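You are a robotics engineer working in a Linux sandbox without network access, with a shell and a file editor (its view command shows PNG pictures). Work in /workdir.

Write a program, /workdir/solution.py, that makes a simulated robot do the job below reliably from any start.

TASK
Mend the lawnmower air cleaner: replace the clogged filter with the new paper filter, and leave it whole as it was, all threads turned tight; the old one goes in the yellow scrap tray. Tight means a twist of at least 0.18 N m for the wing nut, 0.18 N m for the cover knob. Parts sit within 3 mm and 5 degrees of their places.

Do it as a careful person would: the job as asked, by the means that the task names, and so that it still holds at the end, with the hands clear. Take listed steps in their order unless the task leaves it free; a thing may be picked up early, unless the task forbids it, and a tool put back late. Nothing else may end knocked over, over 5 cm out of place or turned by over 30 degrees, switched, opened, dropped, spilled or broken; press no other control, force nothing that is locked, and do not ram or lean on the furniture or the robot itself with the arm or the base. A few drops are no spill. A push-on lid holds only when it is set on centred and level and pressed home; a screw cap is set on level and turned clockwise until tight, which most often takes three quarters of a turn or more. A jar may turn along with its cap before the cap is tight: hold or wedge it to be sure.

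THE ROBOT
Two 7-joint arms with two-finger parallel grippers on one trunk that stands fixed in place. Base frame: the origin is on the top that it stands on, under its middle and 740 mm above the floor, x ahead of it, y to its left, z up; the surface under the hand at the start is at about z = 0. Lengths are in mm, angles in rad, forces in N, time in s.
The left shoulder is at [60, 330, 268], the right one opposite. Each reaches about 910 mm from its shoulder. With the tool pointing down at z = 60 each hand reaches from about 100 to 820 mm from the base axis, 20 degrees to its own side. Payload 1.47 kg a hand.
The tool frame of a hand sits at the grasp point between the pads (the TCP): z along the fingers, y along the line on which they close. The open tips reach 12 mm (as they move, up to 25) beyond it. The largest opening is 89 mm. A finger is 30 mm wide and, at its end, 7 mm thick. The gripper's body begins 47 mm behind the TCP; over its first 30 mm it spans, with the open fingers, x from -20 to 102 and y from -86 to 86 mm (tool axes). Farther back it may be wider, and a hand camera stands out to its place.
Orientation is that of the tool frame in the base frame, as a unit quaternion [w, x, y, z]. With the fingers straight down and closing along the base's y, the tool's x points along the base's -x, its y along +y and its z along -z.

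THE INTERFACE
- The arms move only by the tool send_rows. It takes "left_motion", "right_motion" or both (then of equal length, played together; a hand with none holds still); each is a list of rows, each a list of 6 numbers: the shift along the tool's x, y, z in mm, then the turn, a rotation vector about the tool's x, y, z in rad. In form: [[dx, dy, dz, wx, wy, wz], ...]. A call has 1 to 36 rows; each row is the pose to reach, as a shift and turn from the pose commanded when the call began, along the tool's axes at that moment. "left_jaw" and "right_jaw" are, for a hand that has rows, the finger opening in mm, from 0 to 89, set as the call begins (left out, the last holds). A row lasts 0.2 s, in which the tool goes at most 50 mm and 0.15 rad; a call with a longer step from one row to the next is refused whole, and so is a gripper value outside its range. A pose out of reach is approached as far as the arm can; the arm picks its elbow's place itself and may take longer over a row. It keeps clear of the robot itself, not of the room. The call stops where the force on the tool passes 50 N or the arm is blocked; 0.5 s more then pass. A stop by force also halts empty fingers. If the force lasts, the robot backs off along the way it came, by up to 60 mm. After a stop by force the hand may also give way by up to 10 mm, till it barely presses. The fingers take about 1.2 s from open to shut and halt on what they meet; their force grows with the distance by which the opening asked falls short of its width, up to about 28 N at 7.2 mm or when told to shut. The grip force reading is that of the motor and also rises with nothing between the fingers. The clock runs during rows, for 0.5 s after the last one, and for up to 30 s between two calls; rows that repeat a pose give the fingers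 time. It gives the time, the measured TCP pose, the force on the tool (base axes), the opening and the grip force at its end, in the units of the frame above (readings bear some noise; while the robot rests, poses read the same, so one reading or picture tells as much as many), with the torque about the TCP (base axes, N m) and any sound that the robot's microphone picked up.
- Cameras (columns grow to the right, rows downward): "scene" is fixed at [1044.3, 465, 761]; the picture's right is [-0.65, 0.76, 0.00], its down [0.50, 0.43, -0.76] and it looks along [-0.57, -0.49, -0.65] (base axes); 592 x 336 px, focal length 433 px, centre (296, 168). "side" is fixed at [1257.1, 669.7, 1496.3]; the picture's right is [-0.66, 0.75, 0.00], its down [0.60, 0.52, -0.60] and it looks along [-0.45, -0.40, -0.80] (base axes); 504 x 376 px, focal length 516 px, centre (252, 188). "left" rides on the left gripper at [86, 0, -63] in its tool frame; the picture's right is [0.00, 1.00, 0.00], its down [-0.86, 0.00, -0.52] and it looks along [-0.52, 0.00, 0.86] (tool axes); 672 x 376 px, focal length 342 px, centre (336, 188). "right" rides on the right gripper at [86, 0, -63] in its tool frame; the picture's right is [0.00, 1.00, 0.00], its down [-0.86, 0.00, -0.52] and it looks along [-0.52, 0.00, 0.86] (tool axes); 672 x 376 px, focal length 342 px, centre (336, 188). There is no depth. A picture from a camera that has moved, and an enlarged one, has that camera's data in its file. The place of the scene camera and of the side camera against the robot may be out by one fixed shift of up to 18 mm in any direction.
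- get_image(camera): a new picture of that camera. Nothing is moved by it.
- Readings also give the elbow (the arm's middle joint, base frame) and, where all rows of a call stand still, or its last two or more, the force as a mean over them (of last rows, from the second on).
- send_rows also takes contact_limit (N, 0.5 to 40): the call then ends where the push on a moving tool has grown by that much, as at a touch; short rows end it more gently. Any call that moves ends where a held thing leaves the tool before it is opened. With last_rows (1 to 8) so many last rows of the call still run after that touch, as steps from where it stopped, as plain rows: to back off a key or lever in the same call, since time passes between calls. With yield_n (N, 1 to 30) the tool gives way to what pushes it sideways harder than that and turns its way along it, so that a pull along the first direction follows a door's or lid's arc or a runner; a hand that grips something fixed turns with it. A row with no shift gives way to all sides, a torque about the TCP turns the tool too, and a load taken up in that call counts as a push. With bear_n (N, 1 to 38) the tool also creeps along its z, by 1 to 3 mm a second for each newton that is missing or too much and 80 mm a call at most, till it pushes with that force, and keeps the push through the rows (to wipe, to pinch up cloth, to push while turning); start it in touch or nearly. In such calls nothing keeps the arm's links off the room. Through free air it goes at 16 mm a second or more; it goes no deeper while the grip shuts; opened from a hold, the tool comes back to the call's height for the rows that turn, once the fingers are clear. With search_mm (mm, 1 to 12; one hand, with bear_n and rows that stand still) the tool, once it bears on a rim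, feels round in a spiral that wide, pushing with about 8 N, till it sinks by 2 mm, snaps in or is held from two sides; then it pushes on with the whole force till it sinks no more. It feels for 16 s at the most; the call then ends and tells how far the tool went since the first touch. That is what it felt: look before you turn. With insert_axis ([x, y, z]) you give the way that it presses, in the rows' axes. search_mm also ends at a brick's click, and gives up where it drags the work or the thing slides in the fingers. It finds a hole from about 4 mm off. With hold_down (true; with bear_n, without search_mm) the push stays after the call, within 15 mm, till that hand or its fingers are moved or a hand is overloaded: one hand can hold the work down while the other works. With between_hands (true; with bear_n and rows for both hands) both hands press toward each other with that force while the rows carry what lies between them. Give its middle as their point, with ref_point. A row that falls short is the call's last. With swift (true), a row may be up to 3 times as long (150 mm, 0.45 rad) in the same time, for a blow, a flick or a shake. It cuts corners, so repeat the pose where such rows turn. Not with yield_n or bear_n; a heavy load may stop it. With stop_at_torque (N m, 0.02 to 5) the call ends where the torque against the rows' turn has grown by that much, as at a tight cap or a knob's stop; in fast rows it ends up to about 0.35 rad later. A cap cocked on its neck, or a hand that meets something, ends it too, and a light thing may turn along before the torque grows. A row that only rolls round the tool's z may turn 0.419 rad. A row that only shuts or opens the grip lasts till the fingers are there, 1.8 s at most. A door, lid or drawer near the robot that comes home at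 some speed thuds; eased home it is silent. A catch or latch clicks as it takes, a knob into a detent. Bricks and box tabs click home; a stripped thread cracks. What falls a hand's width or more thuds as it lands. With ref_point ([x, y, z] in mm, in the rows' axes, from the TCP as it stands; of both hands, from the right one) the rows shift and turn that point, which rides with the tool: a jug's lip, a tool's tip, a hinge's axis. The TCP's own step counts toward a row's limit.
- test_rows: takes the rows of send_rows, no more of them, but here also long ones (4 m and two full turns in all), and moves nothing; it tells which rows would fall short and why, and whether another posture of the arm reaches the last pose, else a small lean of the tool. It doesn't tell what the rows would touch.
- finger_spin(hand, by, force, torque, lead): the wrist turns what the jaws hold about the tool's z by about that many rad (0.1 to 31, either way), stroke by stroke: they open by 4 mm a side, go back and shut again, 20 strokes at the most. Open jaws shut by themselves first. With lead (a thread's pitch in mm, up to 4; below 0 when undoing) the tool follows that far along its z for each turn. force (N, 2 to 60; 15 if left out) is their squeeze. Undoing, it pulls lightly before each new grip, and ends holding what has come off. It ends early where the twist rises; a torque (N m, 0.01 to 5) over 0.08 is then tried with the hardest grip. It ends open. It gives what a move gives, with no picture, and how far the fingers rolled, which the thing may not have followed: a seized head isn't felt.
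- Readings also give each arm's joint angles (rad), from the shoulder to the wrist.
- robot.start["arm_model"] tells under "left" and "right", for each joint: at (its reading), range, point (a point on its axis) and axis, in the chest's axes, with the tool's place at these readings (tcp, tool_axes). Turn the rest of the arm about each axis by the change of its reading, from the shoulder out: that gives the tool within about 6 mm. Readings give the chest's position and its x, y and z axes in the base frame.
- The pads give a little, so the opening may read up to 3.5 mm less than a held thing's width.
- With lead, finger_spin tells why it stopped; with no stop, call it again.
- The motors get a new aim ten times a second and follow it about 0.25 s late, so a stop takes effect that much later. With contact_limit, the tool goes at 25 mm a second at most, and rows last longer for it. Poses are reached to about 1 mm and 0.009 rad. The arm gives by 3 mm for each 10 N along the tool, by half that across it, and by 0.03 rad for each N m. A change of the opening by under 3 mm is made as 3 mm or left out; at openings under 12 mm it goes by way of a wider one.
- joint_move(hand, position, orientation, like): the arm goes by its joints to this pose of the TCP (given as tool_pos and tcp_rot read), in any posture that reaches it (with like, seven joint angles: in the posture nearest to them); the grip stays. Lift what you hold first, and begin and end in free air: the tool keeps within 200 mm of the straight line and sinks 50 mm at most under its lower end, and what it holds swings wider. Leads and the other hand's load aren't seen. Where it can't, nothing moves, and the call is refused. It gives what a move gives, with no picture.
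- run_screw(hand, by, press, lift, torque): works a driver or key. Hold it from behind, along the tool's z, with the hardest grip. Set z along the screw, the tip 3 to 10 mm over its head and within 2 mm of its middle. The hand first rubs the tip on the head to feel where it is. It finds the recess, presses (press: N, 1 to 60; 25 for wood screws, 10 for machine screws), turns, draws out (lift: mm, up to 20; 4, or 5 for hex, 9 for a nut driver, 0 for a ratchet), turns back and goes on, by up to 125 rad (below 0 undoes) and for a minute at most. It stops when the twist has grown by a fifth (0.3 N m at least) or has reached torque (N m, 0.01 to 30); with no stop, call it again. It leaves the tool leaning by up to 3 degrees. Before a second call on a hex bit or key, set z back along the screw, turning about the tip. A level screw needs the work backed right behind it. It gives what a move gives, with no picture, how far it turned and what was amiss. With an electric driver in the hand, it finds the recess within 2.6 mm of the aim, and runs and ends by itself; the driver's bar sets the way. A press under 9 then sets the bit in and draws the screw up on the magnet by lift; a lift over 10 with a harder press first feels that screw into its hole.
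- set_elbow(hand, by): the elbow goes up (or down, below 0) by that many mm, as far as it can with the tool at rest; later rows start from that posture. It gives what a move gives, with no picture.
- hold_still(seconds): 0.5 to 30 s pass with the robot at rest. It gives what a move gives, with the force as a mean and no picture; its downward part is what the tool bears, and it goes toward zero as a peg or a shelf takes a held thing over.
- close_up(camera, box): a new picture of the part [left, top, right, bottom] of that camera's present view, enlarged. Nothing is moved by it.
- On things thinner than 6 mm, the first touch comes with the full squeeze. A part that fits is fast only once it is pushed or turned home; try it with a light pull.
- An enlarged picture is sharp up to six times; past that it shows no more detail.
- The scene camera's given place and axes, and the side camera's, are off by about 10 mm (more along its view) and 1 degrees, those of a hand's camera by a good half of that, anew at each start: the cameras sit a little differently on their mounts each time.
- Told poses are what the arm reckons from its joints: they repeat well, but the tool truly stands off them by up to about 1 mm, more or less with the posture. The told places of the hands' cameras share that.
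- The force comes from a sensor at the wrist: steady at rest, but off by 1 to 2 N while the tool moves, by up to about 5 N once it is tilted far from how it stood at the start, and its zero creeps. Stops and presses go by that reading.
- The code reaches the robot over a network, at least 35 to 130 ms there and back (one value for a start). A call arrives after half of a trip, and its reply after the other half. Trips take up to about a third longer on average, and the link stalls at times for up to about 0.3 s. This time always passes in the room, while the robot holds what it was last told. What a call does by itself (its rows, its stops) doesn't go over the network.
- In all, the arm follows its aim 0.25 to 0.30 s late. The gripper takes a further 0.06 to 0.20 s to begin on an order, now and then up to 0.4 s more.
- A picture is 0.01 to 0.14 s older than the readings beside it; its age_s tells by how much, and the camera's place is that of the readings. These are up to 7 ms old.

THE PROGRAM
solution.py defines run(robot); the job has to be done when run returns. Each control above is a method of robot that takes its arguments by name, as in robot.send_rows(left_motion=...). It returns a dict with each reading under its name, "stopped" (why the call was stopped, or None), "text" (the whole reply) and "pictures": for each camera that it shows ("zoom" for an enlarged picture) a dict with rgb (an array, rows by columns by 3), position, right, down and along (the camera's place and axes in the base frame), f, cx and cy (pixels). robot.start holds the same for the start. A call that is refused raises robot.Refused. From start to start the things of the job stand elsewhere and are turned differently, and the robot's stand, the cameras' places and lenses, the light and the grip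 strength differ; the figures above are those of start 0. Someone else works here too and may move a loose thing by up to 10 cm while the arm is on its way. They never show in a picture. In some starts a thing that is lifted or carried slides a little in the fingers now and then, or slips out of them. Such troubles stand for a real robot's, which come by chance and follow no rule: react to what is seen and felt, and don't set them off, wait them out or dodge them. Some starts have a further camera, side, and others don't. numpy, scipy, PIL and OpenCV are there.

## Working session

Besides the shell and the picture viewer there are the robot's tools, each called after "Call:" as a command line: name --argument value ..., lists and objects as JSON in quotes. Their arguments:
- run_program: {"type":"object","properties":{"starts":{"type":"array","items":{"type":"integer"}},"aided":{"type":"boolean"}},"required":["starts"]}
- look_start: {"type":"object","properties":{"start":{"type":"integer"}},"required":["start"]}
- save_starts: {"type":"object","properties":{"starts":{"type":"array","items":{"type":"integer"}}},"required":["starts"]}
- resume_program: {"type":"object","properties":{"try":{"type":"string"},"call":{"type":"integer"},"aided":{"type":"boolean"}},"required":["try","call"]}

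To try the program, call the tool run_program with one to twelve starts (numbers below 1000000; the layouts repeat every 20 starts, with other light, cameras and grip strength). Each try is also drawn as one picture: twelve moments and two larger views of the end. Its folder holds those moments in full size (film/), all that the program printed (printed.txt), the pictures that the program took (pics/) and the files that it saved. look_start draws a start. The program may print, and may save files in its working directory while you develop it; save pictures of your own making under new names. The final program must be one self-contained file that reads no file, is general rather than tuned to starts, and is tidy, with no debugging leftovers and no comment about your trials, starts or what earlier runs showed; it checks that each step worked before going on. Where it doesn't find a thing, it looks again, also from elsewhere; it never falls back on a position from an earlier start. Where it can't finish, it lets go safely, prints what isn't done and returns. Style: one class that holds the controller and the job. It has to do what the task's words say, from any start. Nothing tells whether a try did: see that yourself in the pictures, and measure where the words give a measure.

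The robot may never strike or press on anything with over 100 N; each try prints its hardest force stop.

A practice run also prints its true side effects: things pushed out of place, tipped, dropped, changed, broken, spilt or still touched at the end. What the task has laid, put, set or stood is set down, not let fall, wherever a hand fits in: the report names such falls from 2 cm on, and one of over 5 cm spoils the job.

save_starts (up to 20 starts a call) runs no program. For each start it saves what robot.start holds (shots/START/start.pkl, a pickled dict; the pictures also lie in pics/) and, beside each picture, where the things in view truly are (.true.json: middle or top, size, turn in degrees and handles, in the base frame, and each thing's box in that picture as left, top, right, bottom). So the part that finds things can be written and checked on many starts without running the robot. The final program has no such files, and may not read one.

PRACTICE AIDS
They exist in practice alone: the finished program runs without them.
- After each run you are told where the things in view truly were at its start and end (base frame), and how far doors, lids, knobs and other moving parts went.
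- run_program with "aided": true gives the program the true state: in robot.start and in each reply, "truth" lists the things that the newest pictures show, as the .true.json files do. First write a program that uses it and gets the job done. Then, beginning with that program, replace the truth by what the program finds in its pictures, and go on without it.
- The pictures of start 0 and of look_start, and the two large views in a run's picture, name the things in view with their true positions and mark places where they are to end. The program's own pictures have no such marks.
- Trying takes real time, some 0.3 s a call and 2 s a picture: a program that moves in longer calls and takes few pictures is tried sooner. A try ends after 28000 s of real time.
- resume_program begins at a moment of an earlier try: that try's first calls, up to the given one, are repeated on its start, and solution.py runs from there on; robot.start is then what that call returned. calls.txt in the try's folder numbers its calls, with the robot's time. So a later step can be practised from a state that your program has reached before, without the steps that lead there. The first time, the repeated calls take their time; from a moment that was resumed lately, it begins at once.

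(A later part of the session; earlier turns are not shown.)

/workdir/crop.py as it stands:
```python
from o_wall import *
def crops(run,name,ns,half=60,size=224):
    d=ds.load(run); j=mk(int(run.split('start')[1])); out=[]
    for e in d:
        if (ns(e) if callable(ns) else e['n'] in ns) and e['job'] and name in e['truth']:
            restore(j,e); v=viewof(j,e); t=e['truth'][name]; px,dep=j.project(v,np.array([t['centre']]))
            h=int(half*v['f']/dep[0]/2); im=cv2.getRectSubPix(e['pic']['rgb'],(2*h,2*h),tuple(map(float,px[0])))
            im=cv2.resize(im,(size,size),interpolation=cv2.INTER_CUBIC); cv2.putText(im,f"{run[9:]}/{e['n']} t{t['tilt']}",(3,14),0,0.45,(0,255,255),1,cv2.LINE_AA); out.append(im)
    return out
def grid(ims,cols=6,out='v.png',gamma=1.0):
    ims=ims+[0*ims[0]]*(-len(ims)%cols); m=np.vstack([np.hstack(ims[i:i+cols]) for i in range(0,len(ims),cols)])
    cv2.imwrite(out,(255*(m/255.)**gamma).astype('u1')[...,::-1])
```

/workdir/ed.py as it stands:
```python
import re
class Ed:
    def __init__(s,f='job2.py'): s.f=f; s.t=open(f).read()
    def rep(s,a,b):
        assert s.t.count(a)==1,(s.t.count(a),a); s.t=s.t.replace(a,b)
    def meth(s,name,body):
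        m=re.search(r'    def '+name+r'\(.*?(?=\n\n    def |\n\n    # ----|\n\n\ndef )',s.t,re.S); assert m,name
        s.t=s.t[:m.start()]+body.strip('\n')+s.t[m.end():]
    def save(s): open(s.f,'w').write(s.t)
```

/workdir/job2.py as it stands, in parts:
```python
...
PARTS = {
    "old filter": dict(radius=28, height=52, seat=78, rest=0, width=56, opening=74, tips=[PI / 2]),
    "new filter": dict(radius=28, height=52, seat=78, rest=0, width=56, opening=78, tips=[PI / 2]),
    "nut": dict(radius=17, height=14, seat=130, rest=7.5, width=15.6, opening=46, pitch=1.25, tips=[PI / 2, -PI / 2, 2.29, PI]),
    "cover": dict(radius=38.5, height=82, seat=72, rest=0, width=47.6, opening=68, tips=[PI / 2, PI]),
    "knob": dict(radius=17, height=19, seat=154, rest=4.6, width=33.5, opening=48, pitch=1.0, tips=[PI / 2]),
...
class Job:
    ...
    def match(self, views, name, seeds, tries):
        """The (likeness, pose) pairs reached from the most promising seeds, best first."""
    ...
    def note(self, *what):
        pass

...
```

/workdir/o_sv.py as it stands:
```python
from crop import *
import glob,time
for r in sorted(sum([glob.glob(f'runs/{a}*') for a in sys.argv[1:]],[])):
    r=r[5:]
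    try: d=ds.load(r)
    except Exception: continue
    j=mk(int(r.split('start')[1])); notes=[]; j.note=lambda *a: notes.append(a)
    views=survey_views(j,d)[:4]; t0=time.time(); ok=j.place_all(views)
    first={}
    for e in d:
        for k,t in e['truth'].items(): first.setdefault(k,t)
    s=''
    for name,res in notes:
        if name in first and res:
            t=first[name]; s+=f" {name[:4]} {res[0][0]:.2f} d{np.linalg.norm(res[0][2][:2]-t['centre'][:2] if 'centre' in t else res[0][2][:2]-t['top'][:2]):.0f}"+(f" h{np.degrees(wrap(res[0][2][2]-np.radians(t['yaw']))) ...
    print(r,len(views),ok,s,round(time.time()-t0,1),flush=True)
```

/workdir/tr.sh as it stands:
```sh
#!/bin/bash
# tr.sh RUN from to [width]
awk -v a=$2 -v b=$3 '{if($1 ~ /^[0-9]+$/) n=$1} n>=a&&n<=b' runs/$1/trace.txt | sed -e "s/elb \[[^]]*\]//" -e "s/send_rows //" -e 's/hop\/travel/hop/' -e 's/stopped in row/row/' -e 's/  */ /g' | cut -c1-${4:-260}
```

View /workdir/v.png

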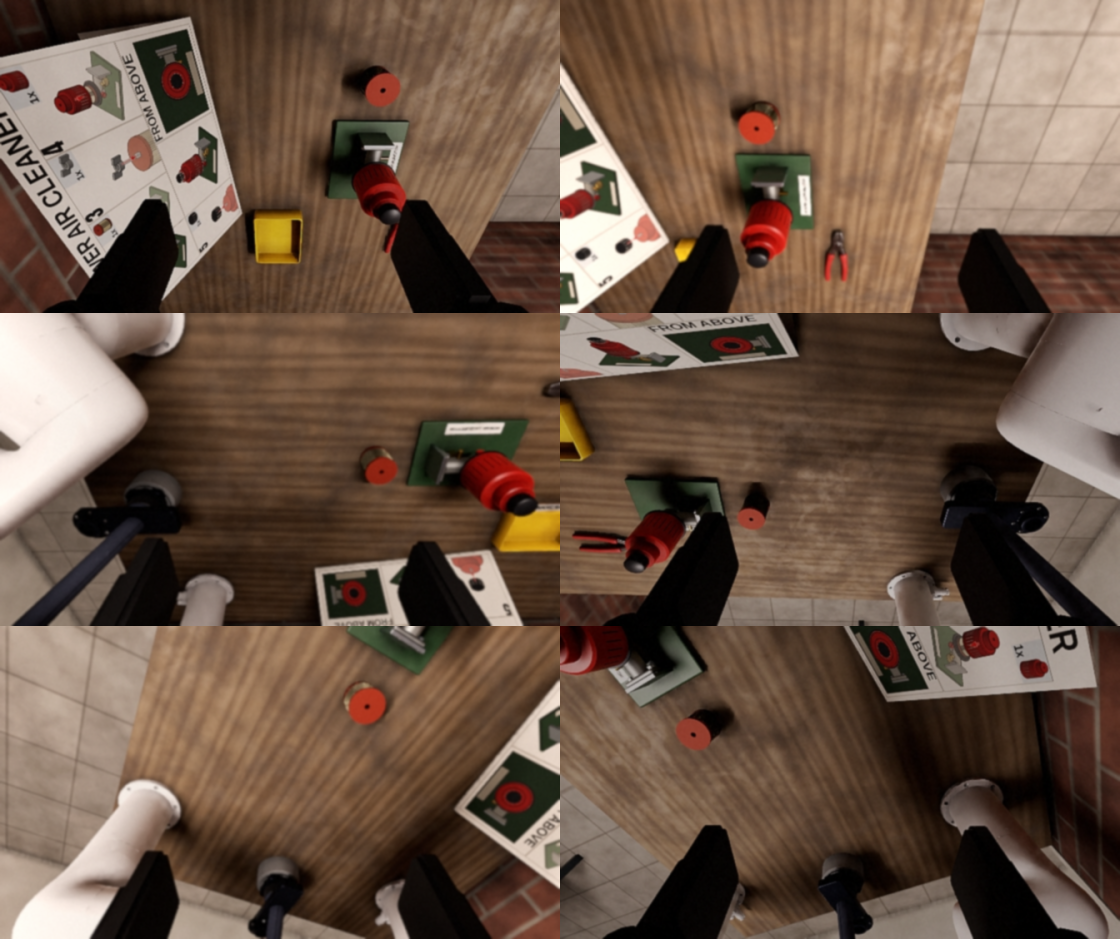

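```bash
cd /workdir && cat > p12.py <<'EOF'
from ed import Ed
e=Ed()
e.rep('''            matches = self.match(masked, name, seeds + ([self.places[name]] if name in self.places else []), 5)
''','''            seeds += [self.places[name]] if name in self.places else []
            matches = self.match(masked, name, seeds, 20 if name == "leaflet" else 8)
''')
e.rep('''matches[0][0] > (0.25 if name in PARTS else 0.4):''','''matches[0][0] > (0.25 if name in PARTS else 0.55):''')
e.rep('''self.note(name, [(m[0], 0, m[1]) for m in matches[:1]])''','''self.note(name, [(m[0], sum(o[0] > m[0] - 0.1 for o in matches), m[1]) for m in matches[:1]])''')
e.save()
EOF
python p12.py; sed -i 's/{res\[0\]\[0\]:.2f} d/{res[0][0]:.2f} n{res[0][1]} d/' o_sv.py
(timeout 570 python o_sv.py 022 023 032 > a.txt 2>&1 &) ; timeout 570 python o_sv.py 025 031 > b.txt 2>&1; sleep 5; cat a.txt b.txt
```

```text
022_start0 4 True  leaf 0.83 n4 d5 h1 carb 1.82 n6 d6 tray 1.30 n3 d6 new  1.11 n5 d5 6.6
022_start9 4 True  leaf 1.43 n5 d2 h2 carb 1.19 n3 d2 tray 1.68 n4 d2 new  1.17 n5 d4 6.3
023_start101 4 True  leaf 0.90 n7 d8 h2 carb 1.44 n3 d5 tray 1.57 n6 d7 new  0.78 n5 d10 6.2
023_start102 4 True  leaf 1.60 n5 d0 h0 carb 1.13 n3 d6 tray 1.80 n5 d3 new  0.72 n5 d5 6.0
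023_start103 4 True  leaf 0.75 n5 d3 h0 carb 1.95 n3 d1 tray 1.61 n6 d5 new  1.11 n4 d3 6.7
023_start104 4 True  leaf 1.14 n6 d5 h-0 carb 1.23 n3 d3 tray 2.34 n7 d3 new  1.60 n5 d1 5.8
023_start105 4 True  leaf 0.70 n3 d15 h1 carb 2.04 n4 d8 tray 1.31 n5 d8 new  1.41 n5 d10 6.4
023_start106 4 True  leaf 0.85 n3 d7 h-1 carb 1.74 n5 d5 tray 1.05 n4 d13 new  0.95 n4 d5 6.6
023_start107 4 True  leaf 1.10 n7 d9 h-2 carb 1.10 n5 d6 tray 1.43 n3 d11 new  0.87 n5 d12 6.8
023_start108 4 True  leaf 1.08 n5 d3 h1 carb 2.08 n5 d3 tray 2.20 n7 d2 new  0.83 n5 d6 8.4
023_start110 4 True  leaf 1.28 n9 d4 h-0 carb 1.20 n3 d5 tray 1.85 n6 d4 new  1.36 n5 d2 7.0
023_start111 4 True  leaf 1.31 n6 d7 h1 carb 1.13 n5 d2 tray 1.02 n5 d2 new  0.69 n5 d5 5.8
023_start112 4 True  leaf 1.26 n6 d4 h1 carb 1.14 n2 d2 tray 2.18 n7 d5 new  0.53 n5 d15 6.6
023_start113 4 True  leaf 1.87 n9 d8 h0 carb 1.08 n3 d2 tray 0.96 n2 d8 new  0.61 n3 d4 6.4
032_start105 4 True  leaf 0.70 n2 d17 h1 carb 2.04 n3 d8 tray 1.32 n5 d8 new  1.35 n5 d10 7.4
032_start119 4 True  leaf 1.28 n7 d3 h-0 carb 1.28 n3 d8 tray 2.31 n7 d4 new  0.67 n4 d14 6.9
025_start102 4 True  leaf 1.60 n5 d0 h0 carb 1.15 n3 d6 tray 1.80 n5 d5 new  0.78 n5 d5 5.8
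025_start105 4 True  leaf 0.70 n3 d15 h1 carb 2.04 n4 d8 tray 1.31 n5 d8 new  1.41 n5 d10 6.9
025_start106 4 True  leaf 0.85 n2 d8 h-1 carb 1.75 n4 d5 tray 1.05 n3 d13 new  0.92 n4 d5 6.2
025_start108 4 True  leaf 1.08 n5 d5 h1 carb 2.06 n4 d3 tray 2.18 n7 d2 new  0.82 n5 d4 7.1
025_start111 4 True  leaf 1.31 n6 d7 h1 carb 1.13 n5 d2 tray 1.02 n5 d2 new  0.69 n5 d4 5.8
025_start112 4 True  leaf 1.27 n5 d4 h2 carb 1.13 n3 d2 tray 2.18 n7 d6 new  0.54 n4 d14 6.6
025_start114 4 True  leaf 1.68 n11 d4 h2 carb 0.96 n3 d11 tray 0.95 n4 d9 new  0.61 n3 d3 6.4
025_start115 4 True  leaf 1.23 n6 d3 h2 carb 1.75 n4 d3 tray 2.27 n7 d7 new  0.71 n5 d5 7.0
025_start116 4 True  leaf 1.27 n5 d2 h-0 carb 1.29 n3 d7 tray 2.46 n7 d2 new  0.71 n5 d6 8.1
025_start117 4 True  leaf 1.33 n5 d8 h-1 carb 1.14 n2 d14 tray 1.56 n7 d9 new  1.03 n4 d10 7.3
025_start118 4 True  leaf 1.42 n7 d6 h0 carb 0.96 n4 d10 tray 1.74 n8 d2 new  0.74 n5 d8 6.9
025_start119 4 True  leaf 1.28 n9 d0 h-0 carb 1.28 n3 d8 tray 2.32 n7 d4 new  0.64 n5 d14 7.0
031_start1 4 True  leaf 1.06 n5 d7 h-1 carb 1.82 n3 d1 tray 1.99 n8 d11 new  1.14 n5 d12 8.1
031_start10 4 True  leaf 1.18 n7 d1 h1 carb 1.21 n5 d7 tray 1.83 n7 d3 new  1.16 n5 d7 7.4
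031_start12 4 True  leaf 1.16 n5 d8 h2 carb 1.30 n2 d4 tray 2.18 n6 d4 new  0.45 n5 d12 6.8
031_start4 4 True  leaf 1.25 n6 d4 h0 carb 1.40 n3 d4 tray 1.92 n7 d6 new  1.03 n4 d6 6.9
031_start7 4 True  leaf 1.30 n10 d5 h0 carb 1.68 n4 d4 tray 1.82 n6 d2 new  1.26 n4 d7 6.9
031_start9 4 True  leaf 1.43 n5 d3 h2 carb 1.18 n3 d3 tray 1.70 n6 d2 new  1.16 n4 d4 7.1
```

```bash
cd /workdir && cp job2.py job2_h.py && cat job2.py dbg2.py > solution.py && python -c "import ast;ast.parse(open('solution.py').read())"
```

```text
(no output)
```

Call:
run_program --starts '[120,121,123,124,105,126,127,129,130,133]' --aided true

```text
start 120: the program ran to its end; ended at 684 s after 320 calls; force stops 0; side effects: none; picture: runs/033_start120/film.png
truly, at the start (base frame, mm): mower carburettor middle [591.0, -50.0, 84.0], turned 177.0 degrees; paper filter middle [389.0, 72.0, 26.0], turned -1.0 degrees; air filter cover middle [591.0, -50.0, 113.0], turned 177.0 degrees; cover knob middle [591.0, -50.0, 163.0], turned 177.0 degrees; yellow scrap tray top [820.0, -108.0, 4.0], turned 180.0 degrees; leaflet middle [600.0, -311.0, 133.0], turned -178.0 degrees
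truly, at the end (base frame, mm): mower carburettor middle [591.0, -50.0, 84.0], turned 177.0 degrees; paper filter middle [592.0, -50.0, 104.0], turned -7.0 degrees; air filter cover middle [592.0, -51.0, 113.0], turned -179.0 degrees; cover knob middle [591.0, -50.0, 164.0], turned 13.0 degrees; clogged filter middle [820.0, -108.0, 30.0], turned -127.0 degrees; yellow scrap tray top [820.0, -108.0, 4.0], turned -180.0 degrees; leaflet middle [600.0, -311.0, 133.0], turned -178.0 degrees; yellow scrap tray middle [820.0, -108.0, 18.0], turned -180.0 degrees; pliers middle [800.0, 202.0, 8.0], turned 178.0 degrees
   MOVED new filter [389.  72.  26.] -> [407.  14.  26.] 0 call 175 fetch/pick/hop/travel
   MOVED new filter [407.  13.  26.] -> [409.   7.  26.] 0 call 177 fetch/pick/first_in_reach/reaches
The new filter is fitted, both threads are tight and the old filter is in the tray.
main right calls 320 sim 684.0 cpu 23

start 121: the program ran to its end; ended at 656 s after 267 calls; force stops 0; side effects: none; picture: runs/033_start121/film.png
truly, at the start (base frame, mm): mower carburettor middle [357.0, 60.0, 84.0], turned -88.0 degrees; paper filter middle [386.0, -177.0, 26.0], turned -145.0 degrees; air filter cover middle [357.0, 60.0, 113.0], turned -88.0 degrees; cover knob middle [357.0, 60.0, 163.0], turned -88.0 degrees; yellow scrap tray top [458.0, 270.0, 4.0], turned -90.0 degrees; yellow scrap tray middle [458.0, 270.0, 18.0], turned -90.0 degrees; pliers middle [148.0, 250.0, 8.0], turned -92.0 degrees
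truly, at the end (base frame, mm): mower carburettor middle [357.0, 60.0, 84.0], turned -88.0 degrees; paper filter middle [357.0, 60.0, 104.0], turned -120.0 degrees; air filter cover middle [357.0, 60.0, 113.0], turned -86.0 degrees; cover knob middle [357.0, 60.0, 164.0], turned 111.0 degrees; yellow scrap tray top [458.0, 270.0, 4.0], turned -90.0 degrees; yellow scrap tray middle [458.0, 270.0, 18.0], turned -90.0 degrees; leaflet middle [698.0, 137.0, 133.0], turned -87.0 degrees; pliers middle [148.0, 250.0, 8.0], turned -92.0 degrees
The new filter is fitted, both threads are tight and the old filter is in the tray.
main left calls 267 sim 656.1 cpu 23

start 123: the program ran to its end; ended at 635 s after 283 calls; force stops 0; side effects: none; picture: runs/033_start123/film.png
truly, at the start (base frame, mm): mower carburettor middle [427.0, 38.0, 84.0], turned -110.0 degrees; paper filter middle [487.0, -269.0, 26.0], turned -158.0 degrees; air filter cover middle [427.0, 38.0, 113.0], turned -110.0 degrees; cover knob middle [427.0, 38.0, 163.0], turned -110.0 degrees; yellow scrap tray top [458.0, 270.0, 4.0], turned -90.0 degrees; yellow scrap tray middle [458.0, 270.0, 18.0], turned -90.0 degrees; leaflet middle [686.0, 178.0, 133.0], turned -95.0 degrees; pliers middle [148.0, 250.0, 8.0], turned -92.0 degrees
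truly, at the end (base frame, mm): mower carburettor middle [427.0, 38.0, 84.0], turned -110.0 degrees; paper filter middle [428.0, 37.0, 104.0], turned -77.0 degrees; air filter cover middle [428.0, 38.0, 113.0], turned -111.0 degrees; cover knob middle [427.0, 38.0, 164.0], turned 86.0 degrees; clogged filter middle [458.0, 270.0, 30.0], turned -141.0 degrees; yellow scrap tray top [458.0, 270.0, 4.0], turned -90.0 degrees; leaflet middle [686.0, 178.0, 133.0], turned -95.0 degrees; yellow scrap tray middle [458.0, 270.0, 18.0], turned -90.0 degrees
   MOVED new filter [ 487. -269.   26.] -> [ 474. -324.   26.] 0 call 140 fetch/pick/hop/travel
   MOVED new filter [ 473. -327.   26.] -> [ 466. -355.   26.] 0 call 142 fetch/pick/first_in_reach/reaches
The new filter is fitted, both threads are tight and the old filter is in the tray.
main right calls 283 sim 634.9 cpu 24

start 124: the program ran to its end; ended at 813 s after 363 calls; force stops 0; side effects: none; picture: runs/033_start124/film.png
truly, at the start (base frame, mm): mower carburettor middle [213.0, -43.0, 84.0], turned -93.0 degrees; paper filter middle [316.0, -229.0, 26.0], turned -40.0 degrees; air filter cover middle [213.0, -43.0, 113.0], turned -93.0 degrees; cover knob middle [213.0, -43.0, 163.0], turned -93.0 degrees; yellow scrap tray top [358.0, 170.0, 4.0], turned -90.0 degrees; leaflet middle [560.0, 113.0, 133.0], turned -93.0 degrees; yellow scrap tray middle [358.0, 170.0, 18.0], turned -90.0 degrees
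truly, at the end (base frame, mm): mower carburettor middle [213.0, -43.0, 84.0], turned -92.0 degrees; paper filter middle [213.0, -43.0, 104.0], turned -53.0 degrees; air filter cover middle [213.0, -43.0, 113.0], turned -85.0 degrees; cover knob middle [213.0, -43.0, 164.0], turned 66.0 degrees; clogged filter middle [364.0, 170.0, 30.0], turned -40.0 degrees; yellow scrap tray top [358.0, 170.0, 4.0], turned -90.0 degrees; yellow scrap tray middle [358.0, 170.0, 18.0], turned -90.0 degrees; pliers middle [48.0, 150.0, 8.0], turned -92.0 degrees; leaflet middle [560.0, 113.0, 133.0], turned -93.0 degrees
   SLID cover [ 0. -1. 48.] [  2.   1. 145.] w 6.5 call 63 182.0 remove/set_down/hop/travel
  at call 63 remove/set_down/hop/travel Trouble: the cover slipped out of the fingers.
   MOVED cover [370.  10.  41.] -> [406.  43.  41.] 0 call 243 fit/fetch/pick/travel
  at call 244 fit/fetch/pick Trouble: the fingers touched something on the way to the cover.
   SLID knob [-1.  0. 16.] [  1.  14. 190.] w 0.0 call 278 633.0 view_carburettor/look_at_stud/hop/travel
  at call 278 fit/put_on_stud/view_carburettor/look_at_stud/hop/travel Trouble: the knob slipped out of the fingers.
   SLID knob [ 1.  0. 12.] [ 8. -0. 16.] w 47.5 call 305 685.4 fit/fetch/set_down/jaws
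The new filter is fitted, both threads are tight and the old filter is in the tray.
main left calls 363 sim 812.7 cpu 32

start 105: the program ran to its end; ended at 683 s after 312 calls; force stops 0; side effects: none; picture: runs/033_start105/film.png
truly, at the start (base frame, mm): mower carburettor middle [605.0, -64.0, 84.0], turned -160.0 degrees; paper filter middle [408.0, 71.0, 26.0], turned 61.0 degrees; air filter cover middle [605.0, -64.0, 113.0], turned -160.0 degrees; cover knob middle [605.0, -64.0, 163.0], turned -160.0 degrees; yellow scrap tray top [820.0, -108.0, 4.0], turned 180.0 degrees
truly, at the end (base frame, mm): mower carburettor middle [605.0, -64.0, 84.0], turned -160.0 degrees; paper filter middle [605.0, -64.0, 104.0], turned 53.0 degrees; air filter cover middle [604.0, -65.0, 113.0], turned -157.0 degrees; cover knob middle [605.0, -64.0, 164.0], turned 37.0 degrees; yellow scrap tray top [820.0, -108.0, 4.0], turned -180.0 degrees; leaflet middle [704.0, -318.0, 133.0], turned 170.0 degrees; yellow scrap tray middle [820.0, -108.0, 18.0], turned -180.0 degrees; pliers middle [800.0, 202.0, 8.0], turned 178.0 degrees
The new filter is fitted, both threads are tight and the old filter is in the tray.
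main right calls 312 sim 682.5 cpu 23

start 126: the program ran to its end; ended at 734 s after 313 calls; force stops 0; side effects: none; picture: runs/033_start126/film.png
truly, at the start (base frame, mm): mower carburettor middle [612.0, 73.0, 84.0], turned 180.0 degrees; paper filter middle [444.0, 65.0, 26.0], turned -142.0 degrees; air filter cover middle [612.0, 73.0, 113.0], turned 180.0 degrees; cover knob middle [612.0, 73.0, 163.0], turned 180.0 degrees; yellow scrap tray top [820.0, -108.0, 4.0], turned 180.0 degrees; leaflet middle [560.0, -316.0, 133.0], turned -172.0 degrees
truly, at the end (base frame, mm): mower carburettor middle [612.0, 73.0, 84.0], turned 180.0 degrees; paper filter middle [612.0, 74.0, 104.0], turned -11.0 degrees; air filter cover middle [612.0, 74.0, 113.0], turned 177.0 degrees; cover knob middle [612.0, 73.0, 164.0], turned 16.0 degrees; clogged filter middle [821.0, -110.0, 30.0], turned 156.0 degrees; yellow scrap tray top [820.0, -108.0, 4.0], turned -180.0 degrees; leaflet middle [560.0, -316.0, 133.0], turned -172.0 degrees; pliers middle [800.0, 202.0, 8.0], turned 178.0 degrees; yellow scrap tray middle [820.0, -108.0, 18.0], turned -180.0 degrees
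The new filter is fitted, both threads are tight and the old filter is in the tray.
main left calls 313 sim 734.2 cpu 23

start 127: the program ran to its end; ended at 807 s after 361 calls; force stops 0; side effects: none; picture: runs/033_start127/film.png
truly, at the start (base frame, mm): mower carburettor middle [332.0, -43.0, 84.0], turned -97.0 degrees; paper filter middle [400.0, -203.0, 26.0], turned -2.0 degrees; air filter cover middle [332.0, -43.0, 113.0], turned -97.0 degrees; cover knob middle [332.0, -43.0, 163.0], turned -97.0 degrees; yellow scrap tray top [458.0, 270.0, 4.0], turned -90.0 degrees
truly, at the end (base frame, mm): mower carburettor middle [332.0, -43.0, 84.0], turned -97.0 degrees; paper filter middle [332.0, -43.0, 104.0], turned -28.0 degrees; air filter cover middle [331.0, -42.0, 113.0], turned -20.0 degrees; cover knob middle [332.0, -43.0, 164.0], turned 109.0 degrees; clogged filter middle [463.0, 270.0, 30.0], turned -26.0 degrees; yellow scrap tray top [458.0, 270.0, 4.0], turned -90.0 degrees; leaflet middle [634.0, 69.0, 133.0], turned -91.0 degrees; yellow scrap tray middle [458.0, 270.0, 18.0], turned -90.0 degrees
   SLID cover [-0.  1. 47.] [-49. 194. 241.] w 28.8 call 63 180.8 remove/set_down/hop/travel
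  at call 63 remove/set_down/hop/travel Trouble: the cover slipped out of the fingers.
   SLID cover [-49. 194. 241.] [-98. 296. 248.] w 0.0 call 64 181.6 recover/recover/jaws
   MOVED knob [180. -60.  10.] -> [190. -79.  10.] 0 call 64 recover/recover/jaws
   SLID new filter [-1.  1. 26.] [ 19.  10. 212.] w 0.0 call 189 444.5 view_carburettor/look_at_stud/hop/travel
  at call 189 fit/put_on_stud/view_carburettor/look_at_stud/hop/travel Trouble: the new filter slipped out of the fingers.
   SLID new filter [-1.  0. 25.] [-1.  0. 28.] w 78.4 call 226 513.3 fit/fetch/set_down/jaws
   SLID cover [ 1.  0. 47.] [ 0.  1. 50.] w 47.2 call 305 679.4 view_carburettor/look_at_stud/hop/travel
The new filter is fitted, both threads are tight and the old filter is in the tray.
main left calls 361 sim 806.7 cpu 36

start 129: the program ran to its end; ended at 641 s after 264 calls; force stops 0; side effects: none; picture: runs/033_start129/film.png
truly, at the start (base frame, mm): mower carburettor middle [248.0, -37.0, 84.0], turned -100.0 degrees; paper filter middle [359.0, -242.0, 26.0], turned 120.0 degrees; air filter cover middle [248.0, -37.0, 113.0], turned -100.0 degrees; cover knob middle [248.0, -37.0, 163.0], turned -100.0 degrees; yellow scrap tray top [358.0, 170.0, 4.0], turned -90.0 degrees; leaflet middle [555.0, -86.0, 133.0], turned -92.0 degrees; yellow scrap tray middle [358.0, 170.0, 18.0], turned -90.0 degrees
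truly, at the end (base frame, mm): mower carburettor middle [248.0, -37.0, 84.0], turned -100.0 degrees; paper filter middle [248.0, -37.0, 104.0], turned 79.0 degrees; air filter cover middle [248.0, -38.0, 113.0], turned -96.0 degrees; cover knob middle [248.0, -37.0, 164.0], turned 93.0 degrees; clogged filter middle [362.0, 170.0, 30.0], turned -18.0 degrees; yellow scrap tray top [358.0, 170.0, 4.0], turned -90.0 degrees; yellow scrap tray middle [358.0, 170.0, 18.0], turned -90.0 degrees; leaflet middle [555.0, -86.0, 133.0], turned -92.0 degrees; pliers middle [48.0, 150.0, 8.0], turned -92.0 degrees
The new filter is fitted, both threads are tight and the old filter is in the tray.
main left calls 264 sim 641.4 cpu 22

start 130: the program ran to its end; ended at 663 s after 280 calls; force stops 0; side effects: none; picture: runs/033_start130/film.png
truly, at the start (base frame, mm): mower carburettor middle [182.0, -15.0, 84.0], turned -77.0 degrees; paper filter middle [349.0, -254.0, 26.0], turned -169.0 degrees; air filter cover middle [182.0, -15.0, 113.0], turned -77.0 degrees; cover knob middle [182.0, -15.0, 163.0], turned -77.0 degrees; yellow scrap tray top [358.0, 170.0, 4.0], turned -90.0 degrees; leaflet middle [563.0, 83.0, 133.0], turned -87.0 degrees
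truly, at the end (base frame, mm): mower carburettor middle [182.0, -15.0, 84.0], turned -77.0 degrees; paper filter middle [183.0, -15.0, 104.0], turned -148.0 degrees; air filter cover middle [183.0, -15.0, 113.0], turned -80.0 degrees; cover knob middle [182.0, -15.0, 164.0], turned 120.0 degrees; clogged filter middle [363.0, 169.0, 30.0], turned -25.0 degrees; yellow scrap tray top [358.0, 170.0, 4.0], turned -90.0 degrees; pliers middle [48.0, 150.0, 8.0], turned -92.0 degrees; yellow scrap tray middle [358.0, 170.0, 18.0], turned -90.0 degrees; leaflet middle [563.0, 83.0, 133.0], turned -87.0 degrees
The new filter is fitted, both threads are tight and the old filter is in the tray.
main left calls 280 sim 663.4 cpu 23

start 133: the program ran to its end; ended at 670 s after 279 calls; force stops 0; side effects: none; picture: runs/033_start133/film.png
truly, at the start (base frame, mm): mower carburettor middle [188.0, -48.0, 84.0], turned -90.0 degrees; paper filter middle [191.0, -267.0, 26.0], turned 30.0 degrees; air filter cover middle [188.0, -48.0, 113.0], turned -90.0 degrees; cover knob middle [188.0, -48.0, 163.0], turned -90.0 degrees; yellow scrap tray top [208.0, 220.0, 4.0], turned -90.0 degrees; leaflet middle [453.0, 74.0, 133.0], turned -89.0 degrees; yellow scrap tray middle [208.0, 220.0, 18.0], turned -90.0 degrees
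truly, at the end (base frame, mm): mower carburettor middle [188.0, -48.0, 84.0], turned -90.0 degrees; air filter cover middle [189.0, -47.0, 113.0], turned -97.0 degrees; cover knob middle [188.0, -48.0, 164.0], turned 99.0 degrees; clogged filter middle [219.0, 193.0, 30.0], turned 10.0 degrees; yellow scrap tray top [208.0, 220.0, 4.0], turned -90.0 degrees; leaflet middle [453.0, 74.0, 133.0], turned -89.0 degrees; yellow scrap tray middle [208.0, 220.0, 18.0], turned -90.0 degrees
The new filter is fitted, both threads are tight and the old filter is in the tray.
main left calls 279 sim 669.9 cpu 22
```

```bash
cd /workdir && cmp job2.py job2_h.py && ls runs | tail -3
./tr.sh 033_start124 236 262 210; grep -h "NOTE tight\|NOTE rests" runs/033_*/trace.txt | awk '{printf "%s ", $0; if (NR%6==0) print ""}' | sed 's/ *NOTE//g'
```

```text
033_start129
033_start130
033_start133
236 557.5 l fit/screw [212.7 -43.2 156.8] lean 0.01 q [ 0.1 0.9 -1.7] F [2.5, -3.1, 1.5] Tz 0.22 w 15.1 nut in-hand [-0. 0. 20.] tilt 0 yaw -145.0 
237 558.3 l fit/screw [212.7 -43.2 156.8] lean 0.01 q [ 0.1 0.9 -1.8] F [2.4, -4.2, -0.2] Tz 0.39 w 15.1 nut in-hand [-0. 0. 20.] tilt 0 yaw -147.0 
 NOTE tight 0.39
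238 560.6 l fit/jaws [212.7 -43.2 156.8] lean 0.01 q [ 0.1 0.9 -1.8] F [-0.2, -0.5, -0.1] Tz 0.0 w 46.4 nut in-hand [-0. 0. 20.] tilt 0 yaw -147.0 
239 561.9 l fit/travel [212.2 -42.1 227.9] lean 0.0 q [ 0.1 1.1 -1.8] F [-0.2, -0.5, -0.3] Tz -0.01 w 46.4 None 
STEP fit ('cover',)
240 test_rows fetch/pick/first_in_reach/reaches every row is in reach
241 566.9 l fetch/pick/hop [369.6 11.2 133.3] lean 0.0 q [-0. 0.8 -0.2] F [-0.1, -0.4, -0.3] Tz 0.01 w 67.2 None 
242 get_image fetch/pick/locate/look taken
 NOTE cover 0.78 0.27 d[-0.2 -0. ] h7/-74.0 tip0.0 z0 | 0.78 0.27 d[-0.2 -0.1] h7/-74.0 tip0.0 z0
243 568.0 l fit/fetch/pick/travel [370.4 10.5 133.6] lean 0.0 q [-0. 0.8 -0.2] F [-0.1, -0.3, 0.2] Tz 0.0 w 67.2 None 
 MOVED cover [370. 10. 41.] [406. 43. 41.]
244 571.4 l fit/fetch/pick/slide [369.4 10.7 100.2] lean 0.0 q [-0.1 0.7 -0.2] F [-0.6, 0.0, 0.7] Tz 0.01 w 67.2 None row 14 (left hand): the force on the tool changed by as much as was asked; the commanded pos
TROUBLE the fingers touched something on the way to the cover
245 572.7 l recover/recover/jaws [369.5 10.7 100.1] lean 0.0 q [-0.1 0.7 -0.2] F [-0.1, -0.1, -0.3] Tz 0.0 w 83.2 None 
246 575.8 l recover/recover [369.1 10.4 160.3] lean 0.0 q [-0. 0.9 -0.2] F [0.1, -0.3, -0.3] Tz 0.0 w 83.2 None 
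247 test_rows examine/look_around/first_in_reach/reaches every row is in reach
248 577.4 l examine/look_around/hop [380.8 -10. 160. ] lean 0.0 q [-0. 0.9 -0.2] F [-0.2, -0.2, -0.2] Tz 0.0 w 88.8 None 
249 get_image fetch/examine/look_around/look taken
250 test_rows examine/look_around/first_in_reach/reaches every row is in reach
251 582.1 l examine/look_around/hop [376. 32.7 159.8] lean 0.0 q [0. 0.9 2.1] F [0.2, -0.1, -0.1] Tz 0.01 w 88.8 None 
252 get_image fetch/examine/look_around/look taken
253 test_rows examine/look_around/first_in_reach/reaches every row is in reach
254 589.7 l examine/look_around/hop [347.1 3.5 160.1] lean 0.0 q [ 0. 0.9 -2. ] F [-0.3, -0.2, 0.0] Tz 0.0 w 88.8 None 
255 get_image fetch/examine/look_around/look taken
 NOTE cover 0.64 0.27 d[-0.2 0.8] h-0/-74.0 tip0.0 z0 | 0.32 0.07 d[-6.2 -0.4] h209/-74.0 tip1.6 z0 | 0.31 0.08 d[-0.6 -2.1] h82/-74.0 tip1.6 z0 | 0.30 0.07 d[-0.4 4.4] h221/-74.0 tip1.6 z0 | 0.28 0.07 d[-0.1 -
256 test_rows fetch/pick/first_in_reach/reaches every row is in reach
257 595.7 l fetch/pick/hop [406.1 44.2 133.6] lean 0.0 q [-0. 0.8 -0.3] F [0.0, -0.2, -0.3] Tz -0.01 w 68.0 None 
258 get_image fetch/pick/locate/look taken
 NOTE cover 0.76 0.26 d[0. 0.2] h-0/-74.0 tip0.0 z0 | 0.76 0.27 d[0. 0.2] h-0/-74.0 tip0.0 z0
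259 596.8 l fit/fetch/pick/travel [405.7 43. 133.4] lean 0.0 q [-0. 0.8 -0.3] F [-0.2, -0.3, 0.0] Tz 0.01 w 68.0 None 
260 600.7 l fit/fetch/pick/slide [406.1 43.6 87.5] lean 0.0 q [-0.1 0.7 -0.2] F [-0.5, -0.2, -0.2] Tz 0.0 w 68.0 None 
261 602.7 l fetch/pick/shut/jaws [406. 43.6 87.9] lean 0.0 q [-0.1 0.7 -0.2] F [-0.2, -0.5, 0.3] Tz 0.0 w 47.5 None 
262 603.7 l fetch/pick/lift/slide [405.6 43.8 97.7] lean 0.0 q [-0.1 0.7 -0.3] F [-0.1, 0.0, -1.2] Tz 0.01 w 47.5 cover in-hand [ 0. -0. 47.] tilt 0 yaw -74.0 
 rests [-0.00482554  0.00404675  0.10034018] rests [ 0.01207345 -0.00597987 -0.19914084] tight 0.42 rests [-0.01014937  0.00249876 -0.09977298] rests [ 0.036548   -0.00686992  0.19844032] tight 0.37 
 rests [ 0.00664469 -0.00058786  0.20023305] rests [-0.02371913  0.0615837   0.50397296] tight 0.44 rests [-0.00128759  0.00669218 -0.09956424] rests [0.01898334 0.03715697 0.10291248] tight 0.4 
 rests [-1.33186454 -0.26843208 -1.69939468] rests [-0.00803645 -0.03944598 -0.60070939] tight 0.38 rests [-0.00098644  0.01098068  0.19877048] rests [-0.73530268  1.73012395  0.40193428] tight 0.38 
 rests [ 0.00681126 -0.00371198  0.19738421] rests [-0.0231201   0.01052176  0.20199653] tight 0.47 rests [ 0.01417704 -0.00843073 -0.59990225] rests [ 0.02702863  0.00257607 -0.20125368] tight 0.39 
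 rests [0.01092747 0.00210351 0.89830449] rests [-0.07320301  0.0271317   0.5969572 ] tight 0.39 rests [-0.00917386  0.00881585  0.49982339] rests [-0.02242571 -0.06288098  0.5982262 ] tight 0.48 
 rests [-0.53588852  0.16103762 -0.39813801] rests [ 0.02344433  0.01931024 -0.29793963] tight 0.29 rests [-0.00247645 -0.01048887 -0.19862103] rests [-0.02877577 -0.00050296  0.10213439] tight 0.43 
 rests [ 0.02366395 -0.00754919  0.40124919] rests [-0.03784651  0.03276727 -0.19320689] tight 0.49 rests [-2.36071686  1.14263735  3.10099373] rests [-0.0351433  -0.01219121  0.00048569] tight 0.47 
 rests [0.00103343 0.00070461 0.10376904] rests [-0.00182214 -0.01224791 -0.70353573] tight 0.25 rests [-0.01618239 -0.00991431 -0.00124897] rests [-0.04406139 -0.0756657   0.29992358] tight 0.51 
 rests [0.01240525 0.00921827 0.30102962] rests [-0.03587065 -0.01271433  0.30358739] tight 0.37 rests [ 0.0034267  -0.00906524  0.19998461] rests [-0.92912655  0.25208791  0.39971807] tight 0.43 
 rests [-0.8158026  1.6215934  0.2      ] rests [-0.00540271  0.0254972  -0.39812332] tight 0.38 rests [-0.00164694 -0.00794077  0.49994272] rests [-5.99632462e-01  8.03586196e-01 -7.89243902e-04] tight 0.39 
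```

View /workdir/runs/033_start127/film.png

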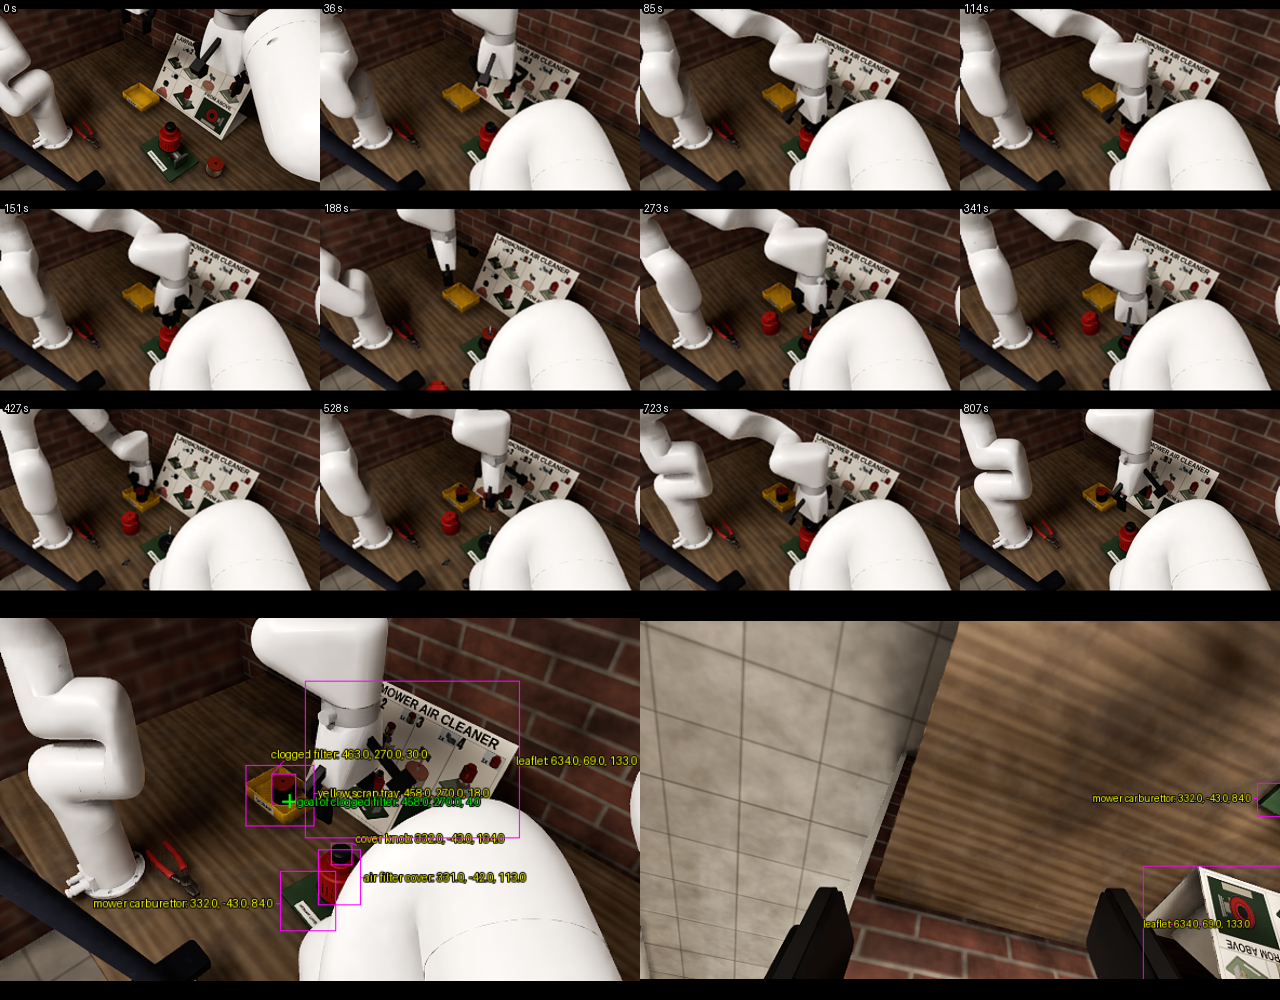

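```bash
cd /workdir && for r in 126 129; do n=$(grep -B1 -m1 "NOTE tight" runs/033_start$r/trace.txt | head -1 | cut -d' ' -f1); m=$(grep -m1 "fit/screw" runs/033_start$r/trace.txt | cut -d' ' -f1); ./tr.sh 033_start$r $((m-2)) $((m+2)) 170; echo ...; ./tr.sh 033_start$r $((n-7)) $((n+1)) 170; echo; done
```

```text
198 479.1 l fit/put_on_stud/travel [612.3 74. 201.9] lean 0.0 q [0.1 1.2 2.2] F [-0.2, 0.0, 0.3] Tz 0.02 w 16.0 nut in-hand [ 1. 1. 18.] tilt 0 yaw -79.0 
199 481.8 l fit/put_on_stud/slide [611.4 73.2 162.4] lean 0.0 q [0.1 1.1 2.2] F [0.2, -0.3, 0.8] Tz -0.11 w 15.2 nut in-hand [-0. 1. 17.] tilt 0 yaw -99.0 row 10 (left ha
 NOTE rests [ 0.02344433 0.01931024 -0.29793963]
200 485.0 l fit/screw [611.6 73. 161.7] lean 0.0 q [-0.3 1.1 -1.4] F [0.2, -2.3, 3.4] Tz 0.05 w 15.2 nut in-hand [-0. -0. 18.] tilt 0 yaw 46.0 
201 486.4 l fit/screw/slide [611.6 73. 161.7] lean 0.0 q [-0.3 1.1 -1.4] F [0.3, -1.0, 1.1] Tz 0.0 w 15.2 nut in-hand [-0. -0. 18.] tilt 0 yaw 46.0 row 4 (left hand): the
202 490.0 l fit/screw [611. 74.4 163.5] lean 0.0 q [0. 1.1 1.6] F [-0.4, 0.0, 0.5] Tz 0.02 w 46.4 nut in-hand [-1. 1. 20.] tilt 0 yaw 46.0 
...
242 584.5 l fit/screw [612. 74.6 156.9] lean 0.01 q [-0.3 1.1 -1.3] F [-1.0, 0.0, 2.9] Tz 0.12 w 16.0 nut in-hand [ 1. -1. 20.] tilt 0 yaw -110.0 
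243 585.4 l fit/screw [612. 74.5 156.8] lean 0.0 q [-0.3 1.1 -1.4] F [1.1, 0.8, 2.9] Tz 0.11 w 16.0 nut in-hand [ 1. -1. 20.] tilt 0 yaw -110.0 
244 586.2 l fit/screw [611.8 74.1 156.9] lean 0.0 q [-0.3 1.1 -1.4] F [0.7, 0.6, 3.1] Tz 0.1 w 16.0 nut in-hand [ 1. -1. 20.] tilt 0 yaw -110.0 
245 587.0 l fit/screw [612. 73.8 156.8] lean 0.0 q [-0.3 1.1 -1.5] F [0.2, 0.2, 2.7] Tz 0.07 w 15.6 nut in-hand [ 1. -0. 20.] tilt 0 yaw -110.0 
246 587.8 l fit/screw [612.1 73.9 156.8] lean 0.0 q [-0.3 1.1 -1.5] F [1.0, 0.0, 0.8] Tz 0.02 w 15.6 nut in-hand [ 1. -0. 20.] tilt 0 yaw -110.0 
247 588.6 l fit/screw [611.9 73.6 156.8] lean 0.0 q [-0.3 1.1 -1.6] F [0.0, 0.2, 0.7] Tz 0.03 w 15.6 nut in-hand [ 0. -0. 20.] tilt 0 yaw -110.0 
248 589.5 l fit/screw [612. 73.6 156.8] lean 0.0 q [-0.3 1.1 -1.6] F [0.0, 0.1, 0.6] Tz -0.04 w 15.2 nut in-hand [ 0. -0. 20.] tilt 0 yaw -110.0 
249 590.3 l fit/screw [611.9 73.5 156.8] lean 0.0 q [-0.3 1.1 -1.6] F [-1.0, 0.1, 0.8] Tz 0.29 w 15.2 nut in-hand [ 0. -0. 20.] tilt 0 yaw -110.0 
 NOTE tight 0.29
250 591.7 l fit/jaws [611.9 73.5 156.7] lean 0.0 q [-0.3 1.1 -1.7] F [-0.1, 0.6, 0.3] Tz 0.03 w 46.0 nut in-hand [ 0. -0. 20.] tilt 0 yaw -110.0 

161 399.7 l fit/put_on_stud/travel [247.3 -37.5 203.4] lean 0.0 q [0.2 1. 2.1] F [0.3, 0.0, -0.2] Tz 0.0 w 16.0 nut in-hand [-1. -0. 19.] tilt 0 yaw -117.0 
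162 402.4 l fit/put_on_stud/slide [247.8 -37.4 163.1] lean 0.0 q [0.1 0.9 2.1] F [0.4, 0.6, 0.7] Tz -0.29 w 15.5 nut in-hand [ 0. -0. 18.] tilt 0 yaw -139.0 row 10 (left 
 NOTE rests [-0.00182214 -0.01224791 -0.70353573]
163 405.7 l fit/screw [249.5 -35.7 162.6] lean 0.01 q [ 0.1 0.9 -1.6] F [4.0, 2.1, 1.6] Tz 0.03 w 15.1 nut in-hand [ 2. -0. 19.] tilt 0 yaw 8.0 
164 406.8 l fit/screw/slide [249.5 -35.7 162.6] lean 0.0 q [ 0.1 0.9 -1.6] F [3.1, 0.7, -0.3] Tz -0.01 w 15.1 nut in-hand [ 2. -0. 19.] tilt 0 yaw 8.0 row 3 (left hand): 
165 410.4 l fit/screw [248.4 -36.6 162.8] lean 0.0 q [0.1 0.9 1.5] F [0.3, 0.0, -0.3] Tz 0.0 w 46.0 nut in-hand [-1. 0. 19.] tilt 0 yaw 8.0 
...
191 481.4 l fit/screw [248.6 -36.2 157.2] lean 0.0 q [ 0.1 0.9 -1.6] F [2.8, 1.1, -0.2] Tz 0.01 w 15.1 nut in-hand [ 1. -0. 19.] tilt 0 yaw -172.0 
192 485.1 l fit/screw [247.4 -37. 157.5] lean 0.0 q [0.1 0.9 1.5] F [0.2, 0.1, 0.1] Tz 0.01 w 46.0 nut in-hand [ 1. 0. 19.] tilt 0 yaw -173.0 
193 486.7 l fit/screw/jaws [247.5 -36.8 157.4] lean 0.0 q [0.1 0.9 1.5] F [0.0, -0.7, 0.0] Tz -0.03 w 15.1 nut in-hand [ 0. 0. 19.] tilt 0 yaw -172.0 
194 489.5 l fit/screw [249.1 -36.1 156.7] lean 0.0 q [ 0.1 0.9 -1.6] F [2.3, 1.9, -0.2] Tz 0.01 w 15.1 nut in-hand [ 1. -0. 19.] tilt 0 yaw 8.0 
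195 493.1 l fit/screw [247.9 -36.9 157.1] lean 0.0 q [0.1 0.9 1.5] F [0.5, -0.1, 0.1] Tz 0.0 w 46.0 nut in-hand [ 0. 0. 19.] tilt 0 yaw 8.0 
196 494.7 l fit/screw/jaws [247.9 -36.6 157.2] lean 0.0 q [0.1 0.9 1.5] F [-0.3, 0.9, -0.1] Tz -0.03 w 15.1 nut in-hand [-0. 0. 19.] tilt 0 yaw 8.0 
197 497.5 l fit/screw [247.9 -36.6 156.6] lean 0.0 q [ 0.1 0.9 -1.2] F [-0.3, -1.3, -0.3] Tz -0.13 w 15.1 nut in-hand [ 0. -0. 20.] tilt 0 yaw -148.0 row 11 (left hand): 
198 498.3 l fit/screw [247.9 -36.6 156.6] lean 0.0 q [ 0.1 0.9 -1.2] F [-0.5, -0.7, -0.3] Tz 0.25 w 15.1 nut in-hand [ 0. -0. 20.] tilt 0 yaw -149.0 
 NOTE tight 0.25
199 499.7 l fit/jaws [247.9 -36.6 156.6] lean 0.0 q [ 0.1 0.9 -1.2] F [0.5, -0.1, -0.4] Tz 0.0 w 46.0 nut in-hand [ 0. -0. 20.] tilt 0 yaw -149.0 
```

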